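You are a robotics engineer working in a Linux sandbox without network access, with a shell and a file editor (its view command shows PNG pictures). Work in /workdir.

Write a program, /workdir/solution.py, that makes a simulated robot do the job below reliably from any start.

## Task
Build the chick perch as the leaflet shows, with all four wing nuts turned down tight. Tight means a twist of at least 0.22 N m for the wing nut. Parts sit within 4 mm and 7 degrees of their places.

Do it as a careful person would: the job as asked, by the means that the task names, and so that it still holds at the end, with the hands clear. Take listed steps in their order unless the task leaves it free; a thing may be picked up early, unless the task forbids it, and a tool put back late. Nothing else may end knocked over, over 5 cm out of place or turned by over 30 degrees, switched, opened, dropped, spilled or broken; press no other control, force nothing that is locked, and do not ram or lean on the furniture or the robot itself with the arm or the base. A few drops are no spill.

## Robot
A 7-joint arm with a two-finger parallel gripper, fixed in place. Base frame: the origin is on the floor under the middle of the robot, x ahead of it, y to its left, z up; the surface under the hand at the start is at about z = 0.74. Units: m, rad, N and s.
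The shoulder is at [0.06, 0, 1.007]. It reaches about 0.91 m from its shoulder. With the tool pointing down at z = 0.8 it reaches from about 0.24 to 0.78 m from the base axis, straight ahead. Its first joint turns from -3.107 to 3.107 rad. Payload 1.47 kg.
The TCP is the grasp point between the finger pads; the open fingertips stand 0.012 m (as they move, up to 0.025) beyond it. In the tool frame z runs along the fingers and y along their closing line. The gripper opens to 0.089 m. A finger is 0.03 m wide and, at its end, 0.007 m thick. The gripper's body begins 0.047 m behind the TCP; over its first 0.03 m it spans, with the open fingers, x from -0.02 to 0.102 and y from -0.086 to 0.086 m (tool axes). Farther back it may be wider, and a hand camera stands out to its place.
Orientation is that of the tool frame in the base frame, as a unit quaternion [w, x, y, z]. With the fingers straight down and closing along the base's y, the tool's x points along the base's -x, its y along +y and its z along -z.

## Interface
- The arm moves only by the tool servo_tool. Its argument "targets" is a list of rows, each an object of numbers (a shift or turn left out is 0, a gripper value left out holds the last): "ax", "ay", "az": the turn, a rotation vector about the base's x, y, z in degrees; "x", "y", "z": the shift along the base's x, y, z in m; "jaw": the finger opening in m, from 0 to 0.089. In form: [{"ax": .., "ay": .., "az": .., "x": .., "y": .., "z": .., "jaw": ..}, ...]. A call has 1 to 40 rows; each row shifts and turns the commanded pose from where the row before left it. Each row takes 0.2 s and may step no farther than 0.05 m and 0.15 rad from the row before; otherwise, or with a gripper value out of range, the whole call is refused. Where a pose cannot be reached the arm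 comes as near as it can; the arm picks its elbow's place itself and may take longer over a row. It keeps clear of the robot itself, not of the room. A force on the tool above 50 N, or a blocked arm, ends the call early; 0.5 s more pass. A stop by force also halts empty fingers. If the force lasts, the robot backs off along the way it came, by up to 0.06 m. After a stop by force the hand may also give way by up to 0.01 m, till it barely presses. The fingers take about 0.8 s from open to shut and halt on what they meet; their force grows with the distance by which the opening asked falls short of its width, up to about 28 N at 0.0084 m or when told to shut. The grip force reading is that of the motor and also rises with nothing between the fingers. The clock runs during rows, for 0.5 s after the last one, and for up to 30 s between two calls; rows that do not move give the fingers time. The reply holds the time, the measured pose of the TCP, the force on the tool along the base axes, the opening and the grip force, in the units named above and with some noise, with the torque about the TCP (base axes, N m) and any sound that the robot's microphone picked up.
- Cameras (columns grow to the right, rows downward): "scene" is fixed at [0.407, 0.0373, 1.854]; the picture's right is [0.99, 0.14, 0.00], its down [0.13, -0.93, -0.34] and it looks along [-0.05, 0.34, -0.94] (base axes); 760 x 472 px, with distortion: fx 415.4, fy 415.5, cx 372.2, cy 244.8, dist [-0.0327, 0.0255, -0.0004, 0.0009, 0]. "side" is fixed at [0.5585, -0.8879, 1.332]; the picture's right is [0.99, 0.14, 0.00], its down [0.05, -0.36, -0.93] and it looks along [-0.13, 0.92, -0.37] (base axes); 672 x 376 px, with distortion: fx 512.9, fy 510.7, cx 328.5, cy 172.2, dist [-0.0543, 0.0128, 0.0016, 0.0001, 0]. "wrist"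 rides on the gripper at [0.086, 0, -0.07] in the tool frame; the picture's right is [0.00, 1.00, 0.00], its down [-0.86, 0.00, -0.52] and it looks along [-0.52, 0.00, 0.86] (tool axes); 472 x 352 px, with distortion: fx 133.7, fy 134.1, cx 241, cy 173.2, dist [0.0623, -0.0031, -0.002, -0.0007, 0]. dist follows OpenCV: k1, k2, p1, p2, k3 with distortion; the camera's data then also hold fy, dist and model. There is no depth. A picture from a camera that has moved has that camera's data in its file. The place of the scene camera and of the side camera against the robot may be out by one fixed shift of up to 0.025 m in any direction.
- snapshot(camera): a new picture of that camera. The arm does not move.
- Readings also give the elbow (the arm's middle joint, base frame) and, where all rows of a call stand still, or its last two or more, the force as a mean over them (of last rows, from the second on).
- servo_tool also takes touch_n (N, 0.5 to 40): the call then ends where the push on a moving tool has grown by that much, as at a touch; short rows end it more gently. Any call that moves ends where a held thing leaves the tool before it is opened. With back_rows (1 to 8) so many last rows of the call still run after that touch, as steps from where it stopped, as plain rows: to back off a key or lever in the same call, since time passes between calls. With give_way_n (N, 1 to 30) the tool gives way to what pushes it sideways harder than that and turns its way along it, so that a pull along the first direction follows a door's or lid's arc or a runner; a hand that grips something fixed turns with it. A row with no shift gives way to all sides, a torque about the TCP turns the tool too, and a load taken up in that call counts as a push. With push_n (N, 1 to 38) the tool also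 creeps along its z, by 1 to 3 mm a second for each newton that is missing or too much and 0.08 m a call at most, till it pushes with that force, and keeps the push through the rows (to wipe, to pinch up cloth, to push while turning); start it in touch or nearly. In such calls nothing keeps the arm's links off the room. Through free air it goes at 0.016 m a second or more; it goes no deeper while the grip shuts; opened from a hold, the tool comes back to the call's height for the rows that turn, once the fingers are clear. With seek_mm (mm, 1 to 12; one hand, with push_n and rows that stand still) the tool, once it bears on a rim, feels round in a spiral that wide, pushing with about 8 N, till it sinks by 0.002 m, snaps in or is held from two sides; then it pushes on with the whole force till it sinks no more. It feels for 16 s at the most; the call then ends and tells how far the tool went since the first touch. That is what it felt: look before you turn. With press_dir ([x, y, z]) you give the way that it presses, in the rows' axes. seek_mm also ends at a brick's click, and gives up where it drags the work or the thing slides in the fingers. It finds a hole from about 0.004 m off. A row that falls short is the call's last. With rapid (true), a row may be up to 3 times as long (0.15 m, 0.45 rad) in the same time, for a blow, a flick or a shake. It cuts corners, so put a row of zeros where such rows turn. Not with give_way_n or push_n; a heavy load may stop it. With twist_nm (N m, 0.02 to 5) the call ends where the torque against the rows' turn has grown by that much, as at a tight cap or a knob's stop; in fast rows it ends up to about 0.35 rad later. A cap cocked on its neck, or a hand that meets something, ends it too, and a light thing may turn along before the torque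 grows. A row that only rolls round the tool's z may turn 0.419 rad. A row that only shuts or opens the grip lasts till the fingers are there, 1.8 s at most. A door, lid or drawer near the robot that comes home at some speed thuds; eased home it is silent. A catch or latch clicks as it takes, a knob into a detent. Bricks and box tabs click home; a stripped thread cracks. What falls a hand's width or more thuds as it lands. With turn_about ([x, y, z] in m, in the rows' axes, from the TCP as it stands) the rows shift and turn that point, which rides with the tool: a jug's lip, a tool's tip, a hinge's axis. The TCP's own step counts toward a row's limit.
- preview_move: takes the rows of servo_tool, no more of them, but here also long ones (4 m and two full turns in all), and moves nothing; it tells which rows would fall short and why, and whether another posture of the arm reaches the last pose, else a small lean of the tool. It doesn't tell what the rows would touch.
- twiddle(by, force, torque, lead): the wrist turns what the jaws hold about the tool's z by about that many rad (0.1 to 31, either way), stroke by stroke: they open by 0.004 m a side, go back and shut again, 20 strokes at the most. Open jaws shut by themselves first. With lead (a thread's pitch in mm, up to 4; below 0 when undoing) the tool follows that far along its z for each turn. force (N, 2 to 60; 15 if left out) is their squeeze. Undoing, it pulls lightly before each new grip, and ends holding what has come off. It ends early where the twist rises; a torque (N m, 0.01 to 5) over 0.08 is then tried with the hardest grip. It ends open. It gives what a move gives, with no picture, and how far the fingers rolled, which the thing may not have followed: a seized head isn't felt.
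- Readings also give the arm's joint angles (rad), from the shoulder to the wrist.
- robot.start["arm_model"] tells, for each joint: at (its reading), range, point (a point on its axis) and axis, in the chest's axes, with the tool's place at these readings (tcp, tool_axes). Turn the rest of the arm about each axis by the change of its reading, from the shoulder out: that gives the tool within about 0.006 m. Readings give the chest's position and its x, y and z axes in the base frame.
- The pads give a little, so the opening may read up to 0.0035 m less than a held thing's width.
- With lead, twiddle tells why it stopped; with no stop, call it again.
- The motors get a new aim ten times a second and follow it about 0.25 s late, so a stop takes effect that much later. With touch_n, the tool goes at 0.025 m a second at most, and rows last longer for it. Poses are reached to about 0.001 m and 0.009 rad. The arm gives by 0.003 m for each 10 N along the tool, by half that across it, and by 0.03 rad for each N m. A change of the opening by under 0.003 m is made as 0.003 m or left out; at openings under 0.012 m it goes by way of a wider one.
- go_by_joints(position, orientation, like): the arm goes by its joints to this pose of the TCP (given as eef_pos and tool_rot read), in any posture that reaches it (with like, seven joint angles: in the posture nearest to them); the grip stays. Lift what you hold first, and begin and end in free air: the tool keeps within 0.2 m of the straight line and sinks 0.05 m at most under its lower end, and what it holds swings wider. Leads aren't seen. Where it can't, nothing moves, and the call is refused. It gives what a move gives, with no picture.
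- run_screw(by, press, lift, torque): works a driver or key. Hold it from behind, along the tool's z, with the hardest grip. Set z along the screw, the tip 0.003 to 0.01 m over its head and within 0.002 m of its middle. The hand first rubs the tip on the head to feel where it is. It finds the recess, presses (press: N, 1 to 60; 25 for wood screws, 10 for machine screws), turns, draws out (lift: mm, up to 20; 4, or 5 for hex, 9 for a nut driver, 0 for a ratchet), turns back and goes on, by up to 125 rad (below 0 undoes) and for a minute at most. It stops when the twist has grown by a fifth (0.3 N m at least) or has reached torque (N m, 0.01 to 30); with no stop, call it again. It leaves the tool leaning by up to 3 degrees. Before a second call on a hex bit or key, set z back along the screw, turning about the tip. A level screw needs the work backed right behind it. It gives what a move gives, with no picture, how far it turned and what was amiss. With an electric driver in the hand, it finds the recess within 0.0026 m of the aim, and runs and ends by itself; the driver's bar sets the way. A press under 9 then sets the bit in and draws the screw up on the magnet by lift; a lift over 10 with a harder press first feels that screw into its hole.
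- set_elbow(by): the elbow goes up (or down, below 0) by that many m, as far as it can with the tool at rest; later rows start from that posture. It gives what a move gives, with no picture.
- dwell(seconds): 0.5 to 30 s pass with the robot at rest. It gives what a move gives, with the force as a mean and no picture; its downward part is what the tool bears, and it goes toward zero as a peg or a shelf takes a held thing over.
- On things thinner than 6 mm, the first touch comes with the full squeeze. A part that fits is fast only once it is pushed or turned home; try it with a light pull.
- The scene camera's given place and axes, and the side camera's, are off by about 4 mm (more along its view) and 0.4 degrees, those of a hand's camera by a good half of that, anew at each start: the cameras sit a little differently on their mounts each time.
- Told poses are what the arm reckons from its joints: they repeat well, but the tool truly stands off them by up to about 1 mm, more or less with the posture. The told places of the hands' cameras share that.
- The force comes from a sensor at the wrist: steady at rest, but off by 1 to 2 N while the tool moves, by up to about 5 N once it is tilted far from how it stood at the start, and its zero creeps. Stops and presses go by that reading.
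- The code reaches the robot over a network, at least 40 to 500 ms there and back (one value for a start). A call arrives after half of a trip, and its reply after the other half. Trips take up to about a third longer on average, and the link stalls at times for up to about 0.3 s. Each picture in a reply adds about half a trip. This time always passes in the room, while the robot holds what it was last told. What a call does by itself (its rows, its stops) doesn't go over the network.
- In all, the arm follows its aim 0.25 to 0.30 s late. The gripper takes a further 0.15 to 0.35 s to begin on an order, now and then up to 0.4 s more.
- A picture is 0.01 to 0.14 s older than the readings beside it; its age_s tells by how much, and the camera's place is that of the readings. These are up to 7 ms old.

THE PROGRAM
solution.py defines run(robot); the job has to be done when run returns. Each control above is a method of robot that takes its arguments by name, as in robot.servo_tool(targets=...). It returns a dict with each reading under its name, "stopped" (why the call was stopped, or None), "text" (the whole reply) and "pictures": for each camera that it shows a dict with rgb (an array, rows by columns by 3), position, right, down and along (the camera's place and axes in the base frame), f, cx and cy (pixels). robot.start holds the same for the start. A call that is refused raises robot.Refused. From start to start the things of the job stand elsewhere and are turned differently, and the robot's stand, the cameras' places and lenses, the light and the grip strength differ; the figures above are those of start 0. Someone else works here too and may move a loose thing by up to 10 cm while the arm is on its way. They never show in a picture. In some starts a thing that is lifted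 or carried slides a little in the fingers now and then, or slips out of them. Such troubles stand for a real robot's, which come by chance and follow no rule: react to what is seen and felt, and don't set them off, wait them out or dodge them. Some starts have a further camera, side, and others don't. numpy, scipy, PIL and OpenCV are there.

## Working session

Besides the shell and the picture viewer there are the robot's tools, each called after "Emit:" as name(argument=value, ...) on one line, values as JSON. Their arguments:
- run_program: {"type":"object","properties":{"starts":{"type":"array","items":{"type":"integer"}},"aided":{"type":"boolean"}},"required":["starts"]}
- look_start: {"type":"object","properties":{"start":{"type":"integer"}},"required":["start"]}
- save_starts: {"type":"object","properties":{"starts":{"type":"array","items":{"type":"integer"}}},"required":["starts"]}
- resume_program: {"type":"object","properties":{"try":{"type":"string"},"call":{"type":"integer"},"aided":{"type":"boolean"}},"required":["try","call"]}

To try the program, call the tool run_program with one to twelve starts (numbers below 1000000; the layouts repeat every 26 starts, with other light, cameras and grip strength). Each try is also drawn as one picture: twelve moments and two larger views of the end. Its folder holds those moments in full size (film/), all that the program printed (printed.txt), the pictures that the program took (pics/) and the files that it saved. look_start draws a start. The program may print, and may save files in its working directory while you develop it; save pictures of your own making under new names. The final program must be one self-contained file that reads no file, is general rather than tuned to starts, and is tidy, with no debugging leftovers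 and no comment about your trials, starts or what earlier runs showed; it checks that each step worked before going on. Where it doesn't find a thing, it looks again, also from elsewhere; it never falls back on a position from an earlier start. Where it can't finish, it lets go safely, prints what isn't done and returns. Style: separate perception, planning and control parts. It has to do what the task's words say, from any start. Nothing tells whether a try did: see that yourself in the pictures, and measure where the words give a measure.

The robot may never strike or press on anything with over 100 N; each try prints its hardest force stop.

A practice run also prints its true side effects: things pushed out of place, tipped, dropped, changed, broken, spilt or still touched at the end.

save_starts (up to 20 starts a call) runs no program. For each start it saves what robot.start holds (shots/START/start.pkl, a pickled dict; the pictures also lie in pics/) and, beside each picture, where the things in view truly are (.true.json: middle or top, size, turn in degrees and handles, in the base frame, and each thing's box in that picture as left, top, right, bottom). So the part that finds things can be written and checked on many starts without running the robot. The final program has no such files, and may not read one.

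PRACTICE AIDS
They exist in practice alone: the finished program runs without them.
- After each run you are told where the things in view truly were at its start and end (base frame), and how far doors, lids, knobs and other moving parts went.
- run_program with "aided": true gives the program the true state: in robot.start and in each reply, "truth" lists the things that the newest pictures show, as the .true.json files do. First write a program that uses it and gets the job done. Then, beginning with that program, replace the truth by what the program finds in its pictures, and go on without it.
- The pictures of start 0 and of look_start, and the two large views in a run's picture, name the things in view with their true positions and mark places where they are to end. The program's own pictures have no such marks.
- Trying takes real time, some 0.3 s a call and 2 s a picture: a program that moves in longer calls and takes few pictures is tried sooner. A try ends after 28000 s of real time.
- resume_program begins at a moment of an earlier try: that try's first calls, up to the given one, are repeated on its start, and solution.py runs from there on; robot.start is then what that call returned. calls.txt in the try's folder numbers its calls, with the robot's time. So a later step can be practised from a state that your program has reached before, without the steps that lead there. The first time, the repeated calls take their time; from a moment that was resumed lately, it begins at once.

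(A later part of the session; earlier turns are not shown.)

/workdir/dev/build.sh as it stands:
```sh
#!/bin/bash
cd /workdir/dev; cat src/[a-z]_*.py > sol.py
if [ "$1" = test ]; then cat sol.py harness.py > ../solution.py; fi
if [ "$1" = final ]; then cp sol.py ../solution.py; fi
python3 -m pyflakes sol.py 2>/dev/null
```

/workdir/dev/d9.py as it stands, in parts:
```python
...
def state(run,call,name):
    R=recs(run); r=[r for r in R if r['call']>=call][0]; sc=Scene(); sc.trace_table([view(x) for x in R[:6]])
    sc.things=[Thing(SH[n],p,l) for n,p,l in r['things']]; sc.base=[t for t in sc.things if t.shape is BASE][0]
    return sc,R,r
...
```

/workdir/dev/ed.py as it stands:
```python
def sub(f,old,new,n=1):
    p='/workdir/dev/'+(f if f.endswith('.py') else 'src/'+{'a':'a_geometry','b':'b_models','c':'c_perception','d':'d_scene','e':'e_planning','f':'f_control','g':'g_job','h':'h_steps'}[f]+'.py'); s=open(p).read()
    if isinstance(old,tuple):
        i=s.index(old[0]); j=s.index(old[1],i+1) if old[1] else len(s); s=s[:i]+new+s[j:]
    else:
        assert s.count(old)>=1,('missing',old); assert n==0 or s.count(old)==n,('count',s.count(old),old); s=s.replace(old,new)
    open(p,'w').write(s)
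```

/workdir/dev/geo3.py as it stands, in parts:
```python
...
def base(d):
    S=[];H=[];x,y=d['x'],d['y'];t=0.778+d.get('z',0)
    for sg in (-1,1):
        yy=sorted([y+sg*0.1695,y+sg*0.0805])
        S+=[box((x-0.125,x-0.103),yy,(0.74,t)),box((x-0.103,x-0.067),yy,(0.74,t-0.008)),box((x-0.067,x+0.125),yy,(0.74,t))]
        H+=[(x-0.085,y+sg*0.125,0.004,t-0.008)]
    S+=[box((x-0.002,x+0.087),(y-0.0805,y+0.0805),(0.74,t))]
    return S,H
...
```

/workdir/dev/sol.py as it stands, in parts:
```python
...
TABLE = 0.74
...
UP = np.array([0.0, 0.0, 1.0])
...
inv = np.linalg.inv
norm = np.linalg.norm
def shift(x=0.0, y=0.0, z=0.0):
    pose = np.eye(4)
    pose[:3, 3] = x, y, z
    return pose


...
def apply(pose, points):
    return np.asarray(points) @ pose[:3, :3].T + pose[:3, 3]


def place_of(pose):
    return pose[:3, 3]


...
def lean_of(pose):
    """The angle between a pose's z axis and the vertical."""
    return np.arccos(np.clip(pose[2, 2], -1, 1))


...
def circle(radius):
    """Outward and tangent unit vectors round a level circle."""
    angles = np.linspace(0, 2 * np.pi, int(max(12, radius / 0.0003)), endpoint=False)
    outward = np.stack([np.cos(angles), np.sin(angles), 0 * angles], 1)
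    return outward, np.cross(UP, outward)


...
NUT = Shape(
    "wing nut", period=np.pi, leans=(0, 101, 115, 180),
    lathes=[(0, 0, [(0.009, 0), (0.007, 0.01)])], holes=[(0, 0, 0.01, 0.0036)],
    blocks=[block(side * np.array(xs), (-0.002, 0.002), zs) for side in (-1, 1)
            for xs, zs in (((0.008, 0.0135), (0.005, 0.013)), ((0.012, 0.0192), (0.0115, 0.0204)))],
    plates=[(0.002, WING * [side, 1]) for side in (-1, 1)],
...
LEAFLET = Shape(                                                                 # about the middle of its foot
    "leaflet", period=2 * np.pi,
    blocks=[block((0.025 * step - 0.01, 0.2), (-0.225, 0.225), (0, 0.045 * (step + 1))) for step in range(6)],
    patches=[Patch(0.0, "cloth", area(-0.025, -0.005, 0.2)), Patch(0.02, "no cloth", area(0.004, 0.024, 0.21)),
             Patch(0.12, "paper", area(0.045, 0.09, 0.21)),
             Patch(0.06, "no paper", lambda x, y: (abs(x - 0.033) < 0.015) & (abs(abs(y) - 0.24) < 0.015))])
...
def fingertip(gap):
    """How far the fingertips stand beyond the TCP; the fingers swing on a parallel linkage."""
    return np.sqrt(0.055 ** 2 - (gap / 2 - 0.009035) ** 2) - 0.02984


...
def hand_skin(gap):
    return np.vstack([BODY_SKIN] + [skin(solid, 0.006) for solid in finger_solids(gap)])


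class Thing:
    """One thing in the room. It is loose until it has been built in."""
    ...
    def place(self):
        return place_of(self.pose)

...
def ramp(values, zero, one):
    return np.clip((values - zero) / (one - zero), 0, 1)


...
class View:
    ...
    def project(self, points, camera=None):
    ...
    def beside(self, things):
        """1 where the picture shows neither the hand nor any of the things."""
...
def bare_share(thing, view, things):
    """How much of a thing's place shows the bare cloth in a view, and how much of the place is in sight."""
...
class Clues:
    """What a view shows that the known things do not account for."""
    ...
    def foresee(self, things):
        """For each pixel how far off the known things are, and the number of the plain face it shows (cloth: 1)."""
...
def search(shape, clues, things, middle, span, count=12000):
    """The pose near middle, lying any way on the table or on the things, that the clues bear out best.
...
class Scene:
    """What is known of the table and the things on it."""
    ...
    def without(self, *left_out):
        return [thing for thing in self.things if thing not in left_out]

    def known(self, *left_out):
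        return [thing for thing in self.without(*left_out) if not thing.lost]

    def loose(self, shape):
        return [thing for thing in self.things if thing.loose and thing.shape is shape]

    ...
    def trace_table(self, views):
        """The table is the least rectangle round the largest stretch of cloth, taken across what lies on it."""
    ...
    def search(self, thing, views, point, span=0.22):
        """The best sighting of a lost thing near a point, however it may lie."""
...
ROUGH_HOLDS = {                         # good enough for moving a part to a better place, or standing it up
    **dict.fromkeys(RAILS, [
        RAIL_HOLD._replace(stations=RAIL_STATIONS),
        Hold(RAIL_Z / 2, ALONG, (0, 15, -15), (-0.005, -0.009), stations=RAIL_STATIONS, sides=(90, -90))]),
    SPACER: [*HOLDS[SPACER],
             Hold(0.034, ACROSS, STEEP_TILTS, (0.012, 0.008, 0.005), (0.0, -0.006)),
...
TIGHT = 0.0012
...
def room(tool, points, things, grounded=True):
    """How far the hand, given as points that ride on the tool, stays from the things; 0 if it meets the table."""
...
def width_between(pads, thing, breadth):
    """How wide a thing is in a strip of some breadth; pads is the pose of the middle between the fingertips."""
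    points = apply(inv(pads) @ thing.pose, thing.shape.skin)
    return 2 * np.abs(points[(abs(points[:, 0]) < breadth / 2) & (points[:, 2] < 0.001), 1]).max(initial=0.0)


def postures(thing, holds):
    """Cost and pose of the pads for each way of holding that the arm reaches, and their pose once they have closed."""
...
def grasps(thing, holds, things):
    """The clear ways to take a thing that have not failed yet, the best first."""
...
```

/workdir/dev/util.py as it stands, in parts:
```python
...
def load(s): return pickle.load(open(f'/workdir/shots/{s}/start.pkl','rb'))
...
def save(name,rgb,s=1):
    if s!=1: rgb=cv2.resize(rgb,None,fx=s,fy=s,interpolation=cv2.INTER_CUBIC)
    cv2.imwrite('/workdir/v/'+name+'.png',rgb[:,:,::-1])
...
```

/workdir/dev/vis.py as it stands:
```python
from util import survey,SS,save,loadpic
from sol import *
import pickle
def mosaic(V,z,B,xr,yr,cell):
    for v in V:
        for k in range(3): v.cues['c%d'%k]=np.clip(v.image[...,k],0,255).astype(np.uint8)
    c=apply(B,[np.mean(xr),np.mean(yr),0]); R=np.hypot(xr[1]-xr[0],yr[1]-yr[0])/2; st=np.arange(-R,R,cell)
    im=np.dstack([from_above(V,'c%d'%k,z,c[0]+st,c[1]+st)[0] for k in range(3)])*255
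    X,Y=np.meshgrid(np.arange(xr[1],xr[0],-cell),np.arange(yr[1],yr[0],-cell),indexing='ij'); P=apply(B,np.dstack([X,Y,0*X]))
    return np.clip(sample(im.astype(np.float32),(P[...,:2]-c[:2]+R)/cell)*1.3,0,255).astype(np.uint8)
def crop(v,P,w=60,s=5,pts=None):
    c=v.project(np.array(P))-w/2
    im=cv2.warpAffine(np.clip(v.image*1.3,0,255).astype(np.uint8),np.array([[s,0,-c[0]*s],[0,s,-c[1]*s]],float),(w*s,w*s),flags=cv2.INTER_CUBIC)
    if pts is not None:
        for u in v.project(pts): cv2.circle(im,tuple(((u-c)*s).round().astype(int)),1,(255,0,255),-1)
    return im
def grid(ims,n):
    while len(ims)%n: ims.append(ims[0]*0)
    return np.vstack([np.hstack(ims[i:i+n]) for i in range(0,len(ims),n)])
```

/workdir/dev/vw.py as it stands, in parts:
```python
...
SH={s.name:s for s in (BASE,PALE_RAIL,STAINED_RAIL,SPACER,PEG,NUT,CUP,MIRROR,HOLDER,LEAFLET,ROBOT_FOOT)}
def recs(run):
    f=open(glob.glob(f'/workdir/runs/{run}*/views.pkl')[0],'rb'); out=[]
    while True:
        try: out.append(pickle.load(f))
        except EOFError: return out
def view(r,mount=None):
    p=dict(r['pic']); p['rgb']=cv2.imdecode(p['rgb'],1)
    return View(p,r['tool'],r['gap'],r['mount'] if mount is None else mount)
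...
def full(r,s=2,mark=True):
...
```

View /workdir/v/a.png

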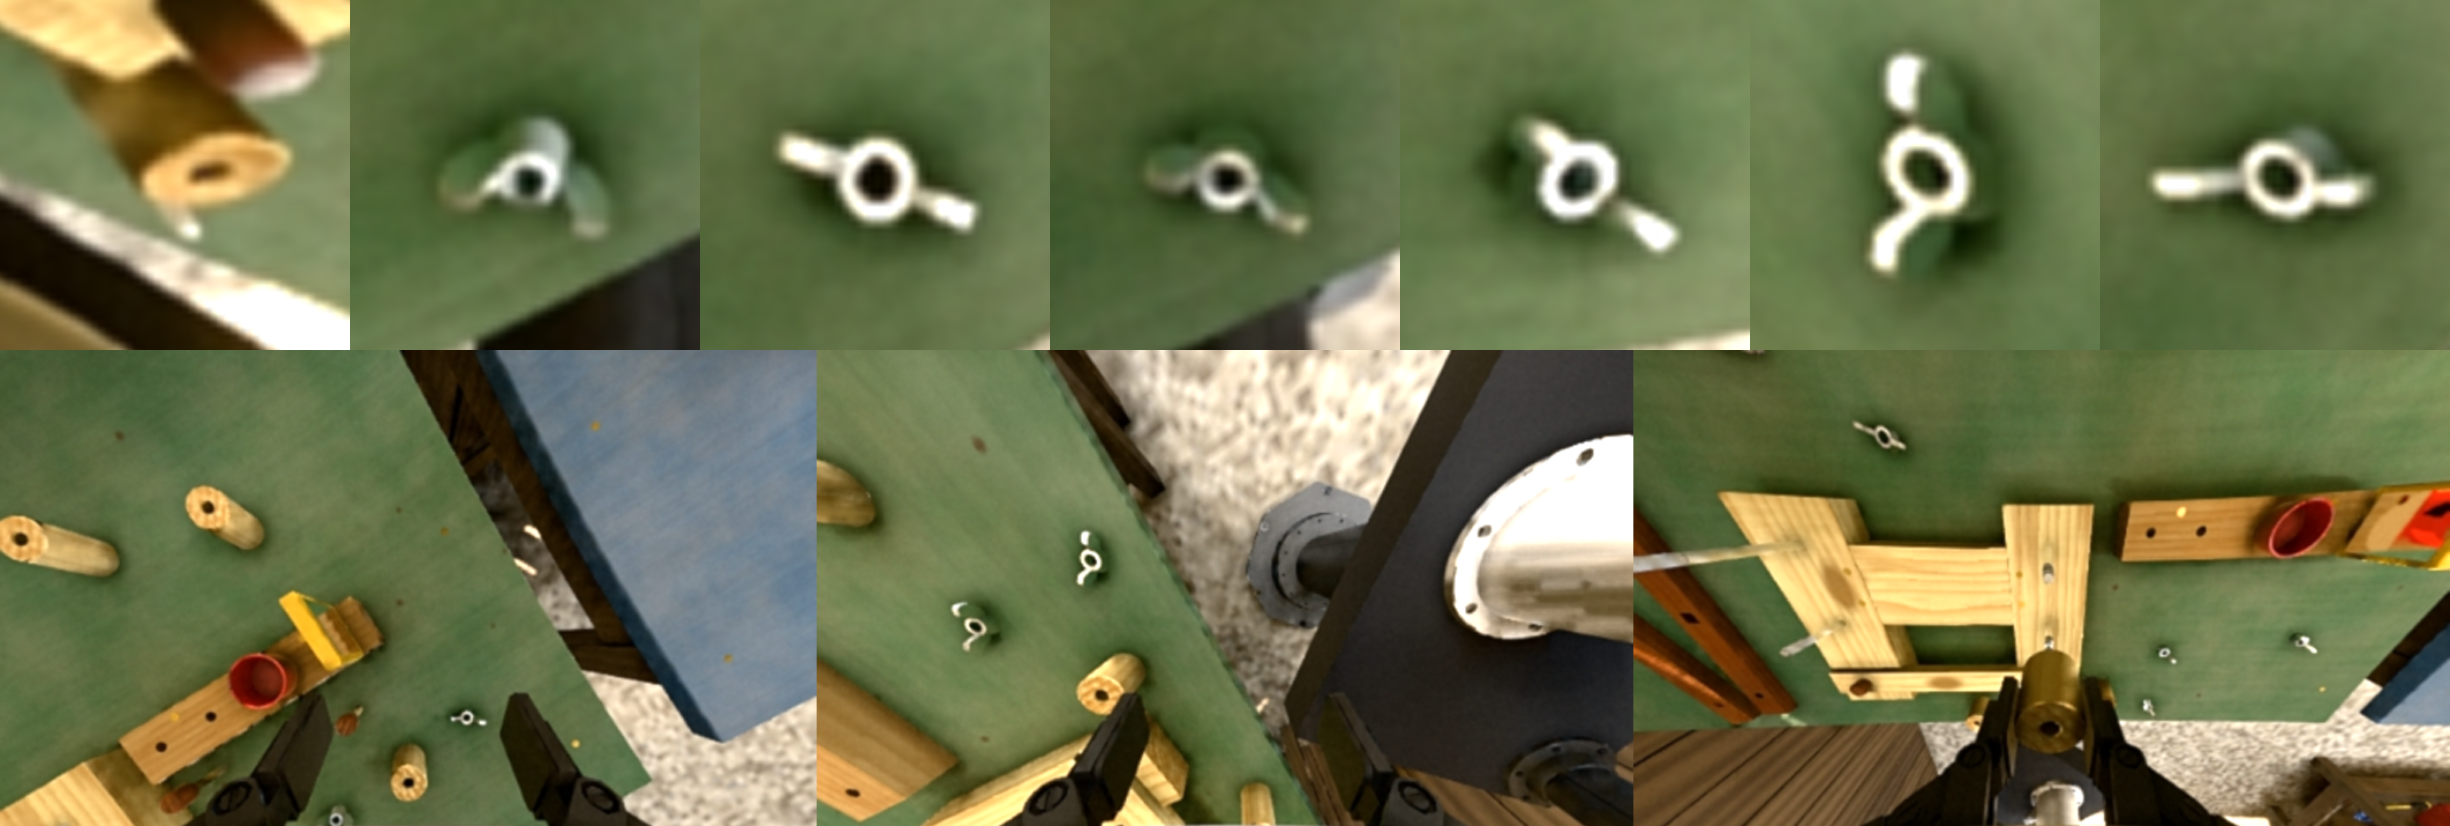

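```bash
cd /workdir/dev; python3 - <<'E'
from vw import *
ims=[]
for run,sel,P in (('030_start196',lambda r:160<r['call']<175,[0.381,0.1,0.75]),):
  R=recs(run)
  for r in [r for r in R if sel(r)][:5]:
    v=view(r); log=np.log(v.image+4); c=np.dstack([log[...,0]-log[...,1],log[...,2]-log[...,1],log[...,1]]); cl=(c-v.colour)[0,0]
    u=v.project(np.array(P)+[.005,0,0]).round().astype(int); print(cl.round(2), v.image[u[1],u[0]].round(), v.colour[u[1],u[0]].round(2))
    col=[crop(v,P,50,5)]
    for k in ('cloth','shine'):
        w=view(r); w.image=np.dstack([w.cues[k]]*3).astype(np.float32)/1.3; col.append(crop(w,P,50,5))
    ims.append(np.vstack(col))
save('a',np.hstack(ims))
import os
for d in sorted(glob.glob('/workdir/runs/0[23][4-80]_*')):
    if not os.path.exists(d+'/views.pkl') or d[14:17]=='020': continue
    f=open(d+'/views.pkl','rb'); 
    try:
        for _ in range(16): r=pickle.load(f)
    except Exception: continue
    v=view(r); log=np.log(v.image+4); c=np.dstack([log[...,0]-log[...,1],log[...,2]-log[...,1],log[...,1]]); cl=(c-v.colour)[0,0]
    s=[l for l in open(d+'/log.txt') if 'spot wing nut' in l][:1]
    print(d[-12:],cl.round(2),s and s[0].strip()[14:])
E
```

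```text
[-0.16 -0.44  4.69] [176. 179. 165.] [0.14 0.36 0.52]
[-0.16 -0.48  4.55] [223. 214. 193.] [0.2  0.38 0.84]
[-0.16 -0.47  4.56] [171. 170. 146.] [0.16 0.32 0.6 ]
[-0.16 -0.51  4.53] [235. 235. 233.] [0.16 0.5  0.94]
[-0.15 -0.46  4.63] [175. 169. 140.] [0.19 0.28 0.52]
024_start132 [-0.2  -0.74  4.32] [0.24, 0.2, 0.17, 0.17]
024_start133 [-0.36 -0.53  4.16] [0.25, 0.23, 0.22, 0.16]
024_start134 [-0.35 -0.59  4.23] [0.22, 0.22, 0.21, 0.1]
024_start135 [-0.74 -0.63  3.76] [0.21, 0.16, 0.14]
024_start137 [-0.63 -0.64  3.9 ] [0.22, 0.22, 0.21, 0.17]
024_start138 [-0.51 -0.44  4.17] [0.3, 0.23, 0.23, 0.21]
024_start143 [-0.29 -0.65  4.24] [0.23, 0.23, 0.22, 0.2]
024_start150 [-0.33 -0.62  4.15] [0.22, 0.21, 0.16, 0.15]
/025_start13 [-0.36 -0.56  4.18] [0.33, 0.28, 0.25, 0.2]
/025_start18 [-0.27 -0.46  4.42] [0.24, 0.18, 0.17, 0.15]
s/025_start2 [-0.36 -0.44  4.22] [0.13, 0.12, 0.09, 0.09]
/025_start23 [-0.3  -0.6   4.26] [0.26, 0.24, 0.21, 0.2]
s/025_start9 [-0.31 -0.7   4.18] [0.21, 0.19, 0.17, 0.13]
026_start133 [-0.37 -0.53  4.11] [0.33, 0.26, 0.22, 0.2]
026_start143 [-0.29 -0.65  4.24] [0.32, 0.28, 0.25, 0.25]
026_start156 [-0.43 -0.58  4.19] [0.34, 0.33, 0.31, 0.24]
026_start157 [-0.23 -0.73  4.13] [0.2, 0.14, 0.12, 0.12]
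027_start160 [-0.28 -0.38  4.39] [0.32, 0.29, 0.27, 0.24]
027_start161 [-0.63 -0.56  3.94] [0.41, 0.36, 0.2, 0.16]
027_start162 [-0.38 -0.86  3.91] [0.13, 0.13, 0.12, 0.11]
027_start163 [-0.61 -0.59  3.94] [0.33, 0.29, 0.25, 0.17]
028_start164 [-0.38 -0.55  4.15] [0.36, 0.33, 0.27, 0.24]
028_start165 [-0.27 -0.49  4.49] [0.29, 0.26, 0.25, 0.2]
028_start166 [-0.42 -0.58  4.3 ] [0.14, 0.1, 0.09, 0.07]
028_start167 [-0.34 -0.44  4.17] [0.22, 0.19, 0.15, 0.11]
028_start168 [-0.24 -0.36  4.58] [0.33, 0.29, 0.21, 0.19]
028_start169 [-0.28 -0.73  4.23] [0.26, 0.25, 0.24, 0.23]
030_start167 [-0.33 -0.43  4.3 ] [0.25, 0.21, 0.19, 0.13]
030_start168 [-0.24 -0.36  4.58] [0.35, 0.27, 0.21, 0.19]
030_start169 [-0.29 -0.74  4.15] [0.27, 0.26, 0.24, 0.23]
030_start179 [-0.42 -0.48  4.37] [0.25, 0.23, 0.19, 0.18]
030_start182 [-0.57 -0.49  4.06] [0.3, 0.3, 0.29, 0.28]
030_start183 [-0.37 -0.59  4.31] [0.2, 0.18, 0.15, 0.11]
030_start196 [-0.18 -0.54  4.57] [0.2, 0.13, 0.13, 0.13]
030_start198 [-0.31 -0.79  4.15] [0.25, 0.19, 0.18, 0.16]
```

View /workdir/v/a.png

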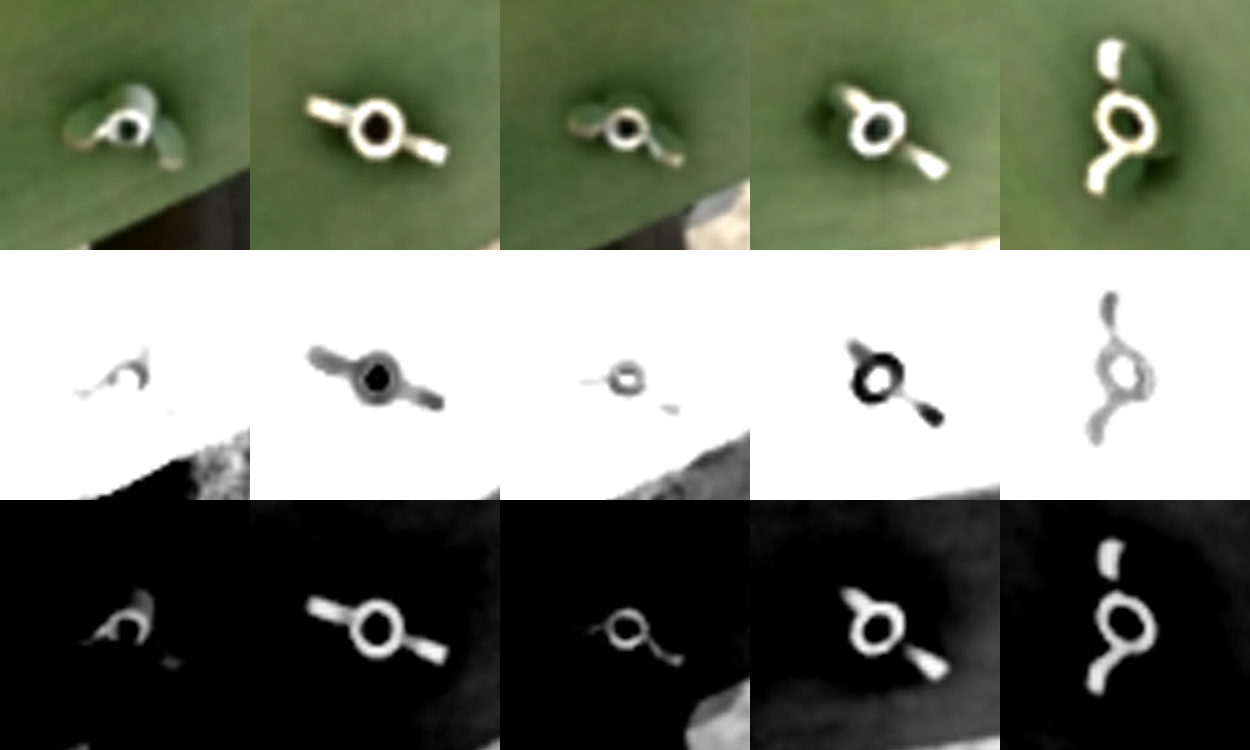

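```bash
cd /workdir/dev; cat > c1.py <<'E'
# labelled pixels per start
from vw import *
import os
D={}
for d in sorted(glob.glob('/workdir/runs/0[23]*'),reverse=True):
    run=os.path.basename(d); st=run.split('start')[1]
    if int(run[:3])<23 or st in D or not os.path.exists(d+'/views.pkl'): continue
    f=open(d+'/views.pkl','rb'); R=[]
    try:
        while len(R)<2 or not any(l for _,_,l in R[-1]['things']): R.append(pickle.load(f))
    except EOFError: continue
    r=R[-1]; sc=Scene(); V=[view(x,r['mount']) for x in R[:-1]]; sc.trace_table(V[:6]); sc.things=[Thing(SH[n],p,l) for n,p,l in r['things'] if p[2,3]>.735]
    out={'cloth':[],'nut':[],'run':run,'n':len(V),'things':r['things'],'table':sc.table,'mount':r['mount']}
    for v in V[11:]:
        log=np.log(v.image+4); c=np.dstack([log[...,0]-log[...,1],log[...,2]-log[...,1],log[...,1]]); cl=(c-v.colour)[0,0]
        depth,faces=Clues.foresee(type('x',(),dict(view=v,within_table=staticmethod(sc.within_table))),sc.things)
        m=(cv2.erode((faces==1).astype(np.uint8),np.ones((9,9)))>0)&(depth<.4)
        loc=v.colour-np.dstack([cv2.medianBlur(np.clip(v.colour[...,k]*50+128,0,255).astype(np.uint8),21) for k in range(3)])/50+128/50
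        X=np.dstack([v.colour,loc,0*c+cl]); out['cloth'].append(X[m][::40])
        for t in sc.loose(NUT):
            if norm((t.place-place_of(v.camera))[:2])<.12:
                P=apply(t.pose,np.r_[circle(.0054)[0]*.0054+.01*UP,[[.015,0,.0204],[-.015,0,.0204]]*3]); u=v.project(P).round().astype(int)
                ok=v.beside(sc.without(t))[u[:,1],u[:,0]]>0; out['nut'].append(X[u[ok,1],u[ok,0]])
    out['cloth']=np.vstack(out['cloth']); out['nut']=np.vstack(out['nut']); D[st]=out
pickle.dump(D,open('px.pkl','wb'))
np.set_printoptions(precision=2,suppress=True,linewidth=200)
for st,o in D.items(): print(st.rjust(3),o['cloth'][:,6:].mean(0),'cloth99',np.percentile(o['cloth'][:,:6],99,0),'nut40',np.percentile(o['nut'][:,:6],40,0))
E
python3 c1.py
```

```text
198 [-0.3  -0.76  4.22] cloth99 [0.15 0.23 0.21 0.09 0.12 0.08] nut40 [0.26 0.57 0.66 0.27 0.58 0.78]
196 [-0.18 -0.55  4.47] cloth99 [0.12 0.16 0.29 0.06 0.11 0.1 ] nut40 [0.18 0.36 0.61 0.21 0.43 0.8 ]
183 [-0.33 -0.52  4.39] cloth99 [0.13 0.17 0.21 0.06 0.08 0.08] nut40 [0.27 0.35 0.49 0.25 0.49 0.77]
182 [-0.56 -0.46  4.15] cloth99 [0.21 0.2  0.28 0.11 0.11 0.13] nut40 [0.42 0.35 0.7  0.53 0.47 1.04]
179 [-0.42 -0.45  4.35] cloth99 [0.17 0.18 0.29 0.09 0.09 0.12] nut40 [0.36 0.35 0.7  0.39 0.46 0.97]
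169 [-0.32 -0.78  4.08] cloth99 [0.15 0.21 0.27 0.08 0.1  0.08] nut40 [0.3  0.6  0.83 0.29 0.72 1.02]
168 [-0.28 -0.43  4.4 ] cloth99 [0.14 0.18 0.31 0.1  0.12 0.28] nut40 [0.23 0.33 0.7  0.24 0.35 0.84]
167 [-0.38 -0.5   4.07] cloth99 [0.17 0.19 0.26 0.09 0.1  0.09] nut40 [0.34 0.35 0.53 0.37 0.49 0.88]
166 [-0.42 -0.56  4.34] cloth99 [0.18 0.2  0.28 0.09 0.12 0.11] nut40 [0.34 0.43 0.55 0.34 0.51 0.73]
165 [-0.3  -0.53  4.45] cloth99 [0.13 0.24 0.35 0.08 0.15 0.22] nut40 [0.24 0.41 0.74 0.24 0.45 0.89]
164 [-0.37 -0.51  4.28] cloth99 [0.16 0.2  0.23 0.09 0.1  0.09] nut40 [0.31 0.38 0.82 0.39 0.46 1.01]
163 [-0.51 -0.43  4.2 ] cloth99 [0.19 0.2  0.26 0.1  0.12 0.12] nut40 [0.39 0.31 0.65 0.51 0.46 0.96]
162 [-0.36 -0.75  4.12] cloth99 [0.17 0.23 0.23 0.1  0.15 0.1 ] nut40 [0.32 0.54 0.68 0.33 0.6  0.89]
161 [-0.55 -0.46  4.12] cloth99 [0.25 0.23 0.33 0.12 0.13 0.14] nut40 [0.43 0.36 0.64 0.34 0.47 0.93]
160 [-0.32 -0.46  4.31] cloth99 [0.14 0.15 0.24 0.09 0.1  0.09] nut40 [0.26 0.33 0.7  0.29 0.38 0.9 ]
157 [-0.21 -0.63  4.29] cloth99 [0.12 0.29 0.37 0.07 0.12 0.16] nut40 [0.21 0.4  0.53 0.16 0.58 0.76]
156 [-0.45 -0.57  4.19] cloth99 [0.16 0.17 0.22 0.08 0.08 0.08] nut40 [0.35 0.46 0.8  0.39 0.62 1.13]
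143 [-0.32 -0.68  4.24] cloth99 [0.12 0.18 0.23 0.07 0.08 0.07] nut40 [0.27 0.53 0.82 0.27 0.6  0.98]
133 [-0.39 -0.56  4.1 ] cloth99 [0.22 0.26 0.29 0.11 0.13 0.15] nut40 [0.35 0.44 0.65 0.32 0.55 0.91]
  9 [-0.34 -0.75  4.13] cloth99 [0.18 0.29 0.24 0.1  0.17 0.14] nut40 [0.32 0.58 0.72 0.29 0.6  0.88]
 23 [-0.33 -0.68  4.2 ] cloth99 [0.46 0.68 0.86 0.1  0.14 0.13] nut40 [0.31 0.53 0.72 0.29 0.66 0.93]
  2 [-0.36 -0.44  4.27] cloth99 [0.17 0.16 0.24 0.09 0.09 0.09] nut40 [0.3  0.36 0.55 0.34 0.36 0.76]
 18 [-0.28 -0.5   4.44] cloth99 [0.14 0.21 0.27 0.08 0.1  0.09] nut40 [0.22 0.32 0.63 0.21 0.35 0.76]
 13 [-0.41 -0.59  4.11] cloth99 [0.18 0.2  0.25 0.1  0.11 0.11] nut40 [0.35 0.48 0.75 0.36 0.54 0.97]
150 [-0.31 -0.57  4.25] cloth99 [0.13 0.19 0.23 0.07 0.08 0.07] nut40 [0.27 0.42 0.59 0.23 0.47 0.83]
138 [-0.49 -0.42  4.23] cloth99 [0.26 0.19 0.33 0.12 0.11 0.14] nut40 [0.37 0.35 0.8  0.45 0.37 0.93]
134 [-0.44 -0.62  4.1 ] cloth99 [0.25 0.28 0.4  0.14 0.2  0.32] nut40 [0.34 0.47 0.68 0.35 0.54 0.86]
132 [-0.2  -0.76  4.28] cloth99 [0.15 0.26 0.29 0.07 0.15 0.11] nut40 [0.23 0.55 0.7  0.22 0.68 0.98]
 20 [-0.56 -0.53  4.09] cloth99 [1.18 0.2  0.21 0.13 0.14 0.1 ] nut40 [0.46 0.45 0.64 0.39 0.47 0.86]
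  1 [-0.4  -0.65  3.84] cloth99 [0.21 0.28 0.37 0.12 0.18 0.27] nut40 [0.32 0.48 0.6  0.29 0.67 0.88]
```

```bash
cd /workdir/dev; python3 - <<'E'
from ed import sub
sub('c','green = (colour[..., 0] < -0.12)','green = (colour[..., 0] < -0.1)')
sub('c','''        cues = {"cloth": ramp(red, 0.3, 0.12) * ramp(blue, 0.5, 0.35),''','''        around = cv2.medianBlur(np.uint8(40 * log[..., 1]), 21) / 40
        gleam = ramp(log[..., 1] - around, 0.25, 0.5) * ramp(blue, 0.1, 0.25)
        cues = {"cloth": ramp(red, 0.3, 0.12) * ramp(blue, 0.5, 0.35) * (1 - gleam),''')
E
./build.sh; python3 - <<'E'
from d9 import *
sc,R,r=state('030_start196',160,'')
th=min(sc.loose(NUT),key=lambda t:norm(t.place[:2]-[.381,.1])); V=[view(x) for x in R if 160<x['call']<175]
print([np.round(bare_share(th,v,sc.known(th)),2) for v in V]); s=sc.search(th,V[1:6],th.middle); print(s.score,place_of(s.pose))
sc,R,r=state('030_start168',623,'')
th=[t for t in sc.loose(NUT) if lean_of(t.pose)>1][0]; K=sc.known(th); B=inv(sc.base.pose); print(apply(B,th.middle),(B@th.pose)[:3,:3].round(2),[(t.shape.name,apply(B,t.place).round(2)) for t in K if t.loose or t.shape is LEAFLET])
from collections import Counter
for h in ROUGH_HOLDS[NUT]:
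    P=list(postures(th,[h])); c=Counter()
    for cost,pads,sq in P:
        w=round(width_between(sq,th,.03),3); tool=pads@shift(z=-fingertip(w))
        if apply(tool,hand_skin(w))[:,2].min()<TABLE+TIGHT: c['table']+=1
        else: c[tuple(t.shape.name for t in K if room(tool,hand_skin(w+.006),[t])<TIGHT)]+=1
    print(len(P),dict(c))
print(len(list(grasps(th,ROUGH_HOLDS[NUT],K))))
i=[i for i,x in enumerate(R) if x is r][0]; save('a',np.hstack([full(R[i],2),full(R[i-4],2)]))
E
```

```text
[array([0.74, 1.  ]), array([0.15, 1.  ]), array([0.73, 1.  ]), array([0.47, 1.  ]), array([0.58, 1.  ]), array([0.36, 1.  ])]
0.5108443079258969 [0.38030364 0.09920853 0.74069857]
[ 0.19034456 -0.01728845  0.00798195] [[ 0.32 -0.17 -0.93]
 [-0.95 -0.07 -0.31]
 [-0.02  0.98 -0.18]] [('leaflet', array([0.24, 0.22, 0.  ])), ('mirror', array([ 0.09, -0.43,  0.02])), ('cup', array([ 0.1 , -0.35,  0.02]))]
0 {}
0 {}
0 {}
30 {'table': 24, ('base', 'stained rail', 'stained rail', 'spacer', 'spacer', 'wing nut', 'wing nut'): 1, ('stained rail', 'spacer', 'spacer', 'wing nut'): 1, ('stained rail', 'spacer', 'wing nut'): 1, ('leaflet', 'stained rail'): 1, ('leaflet',): 2}
0 {}
16 {('leaflet',): 10, 'table': 6}
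0
```

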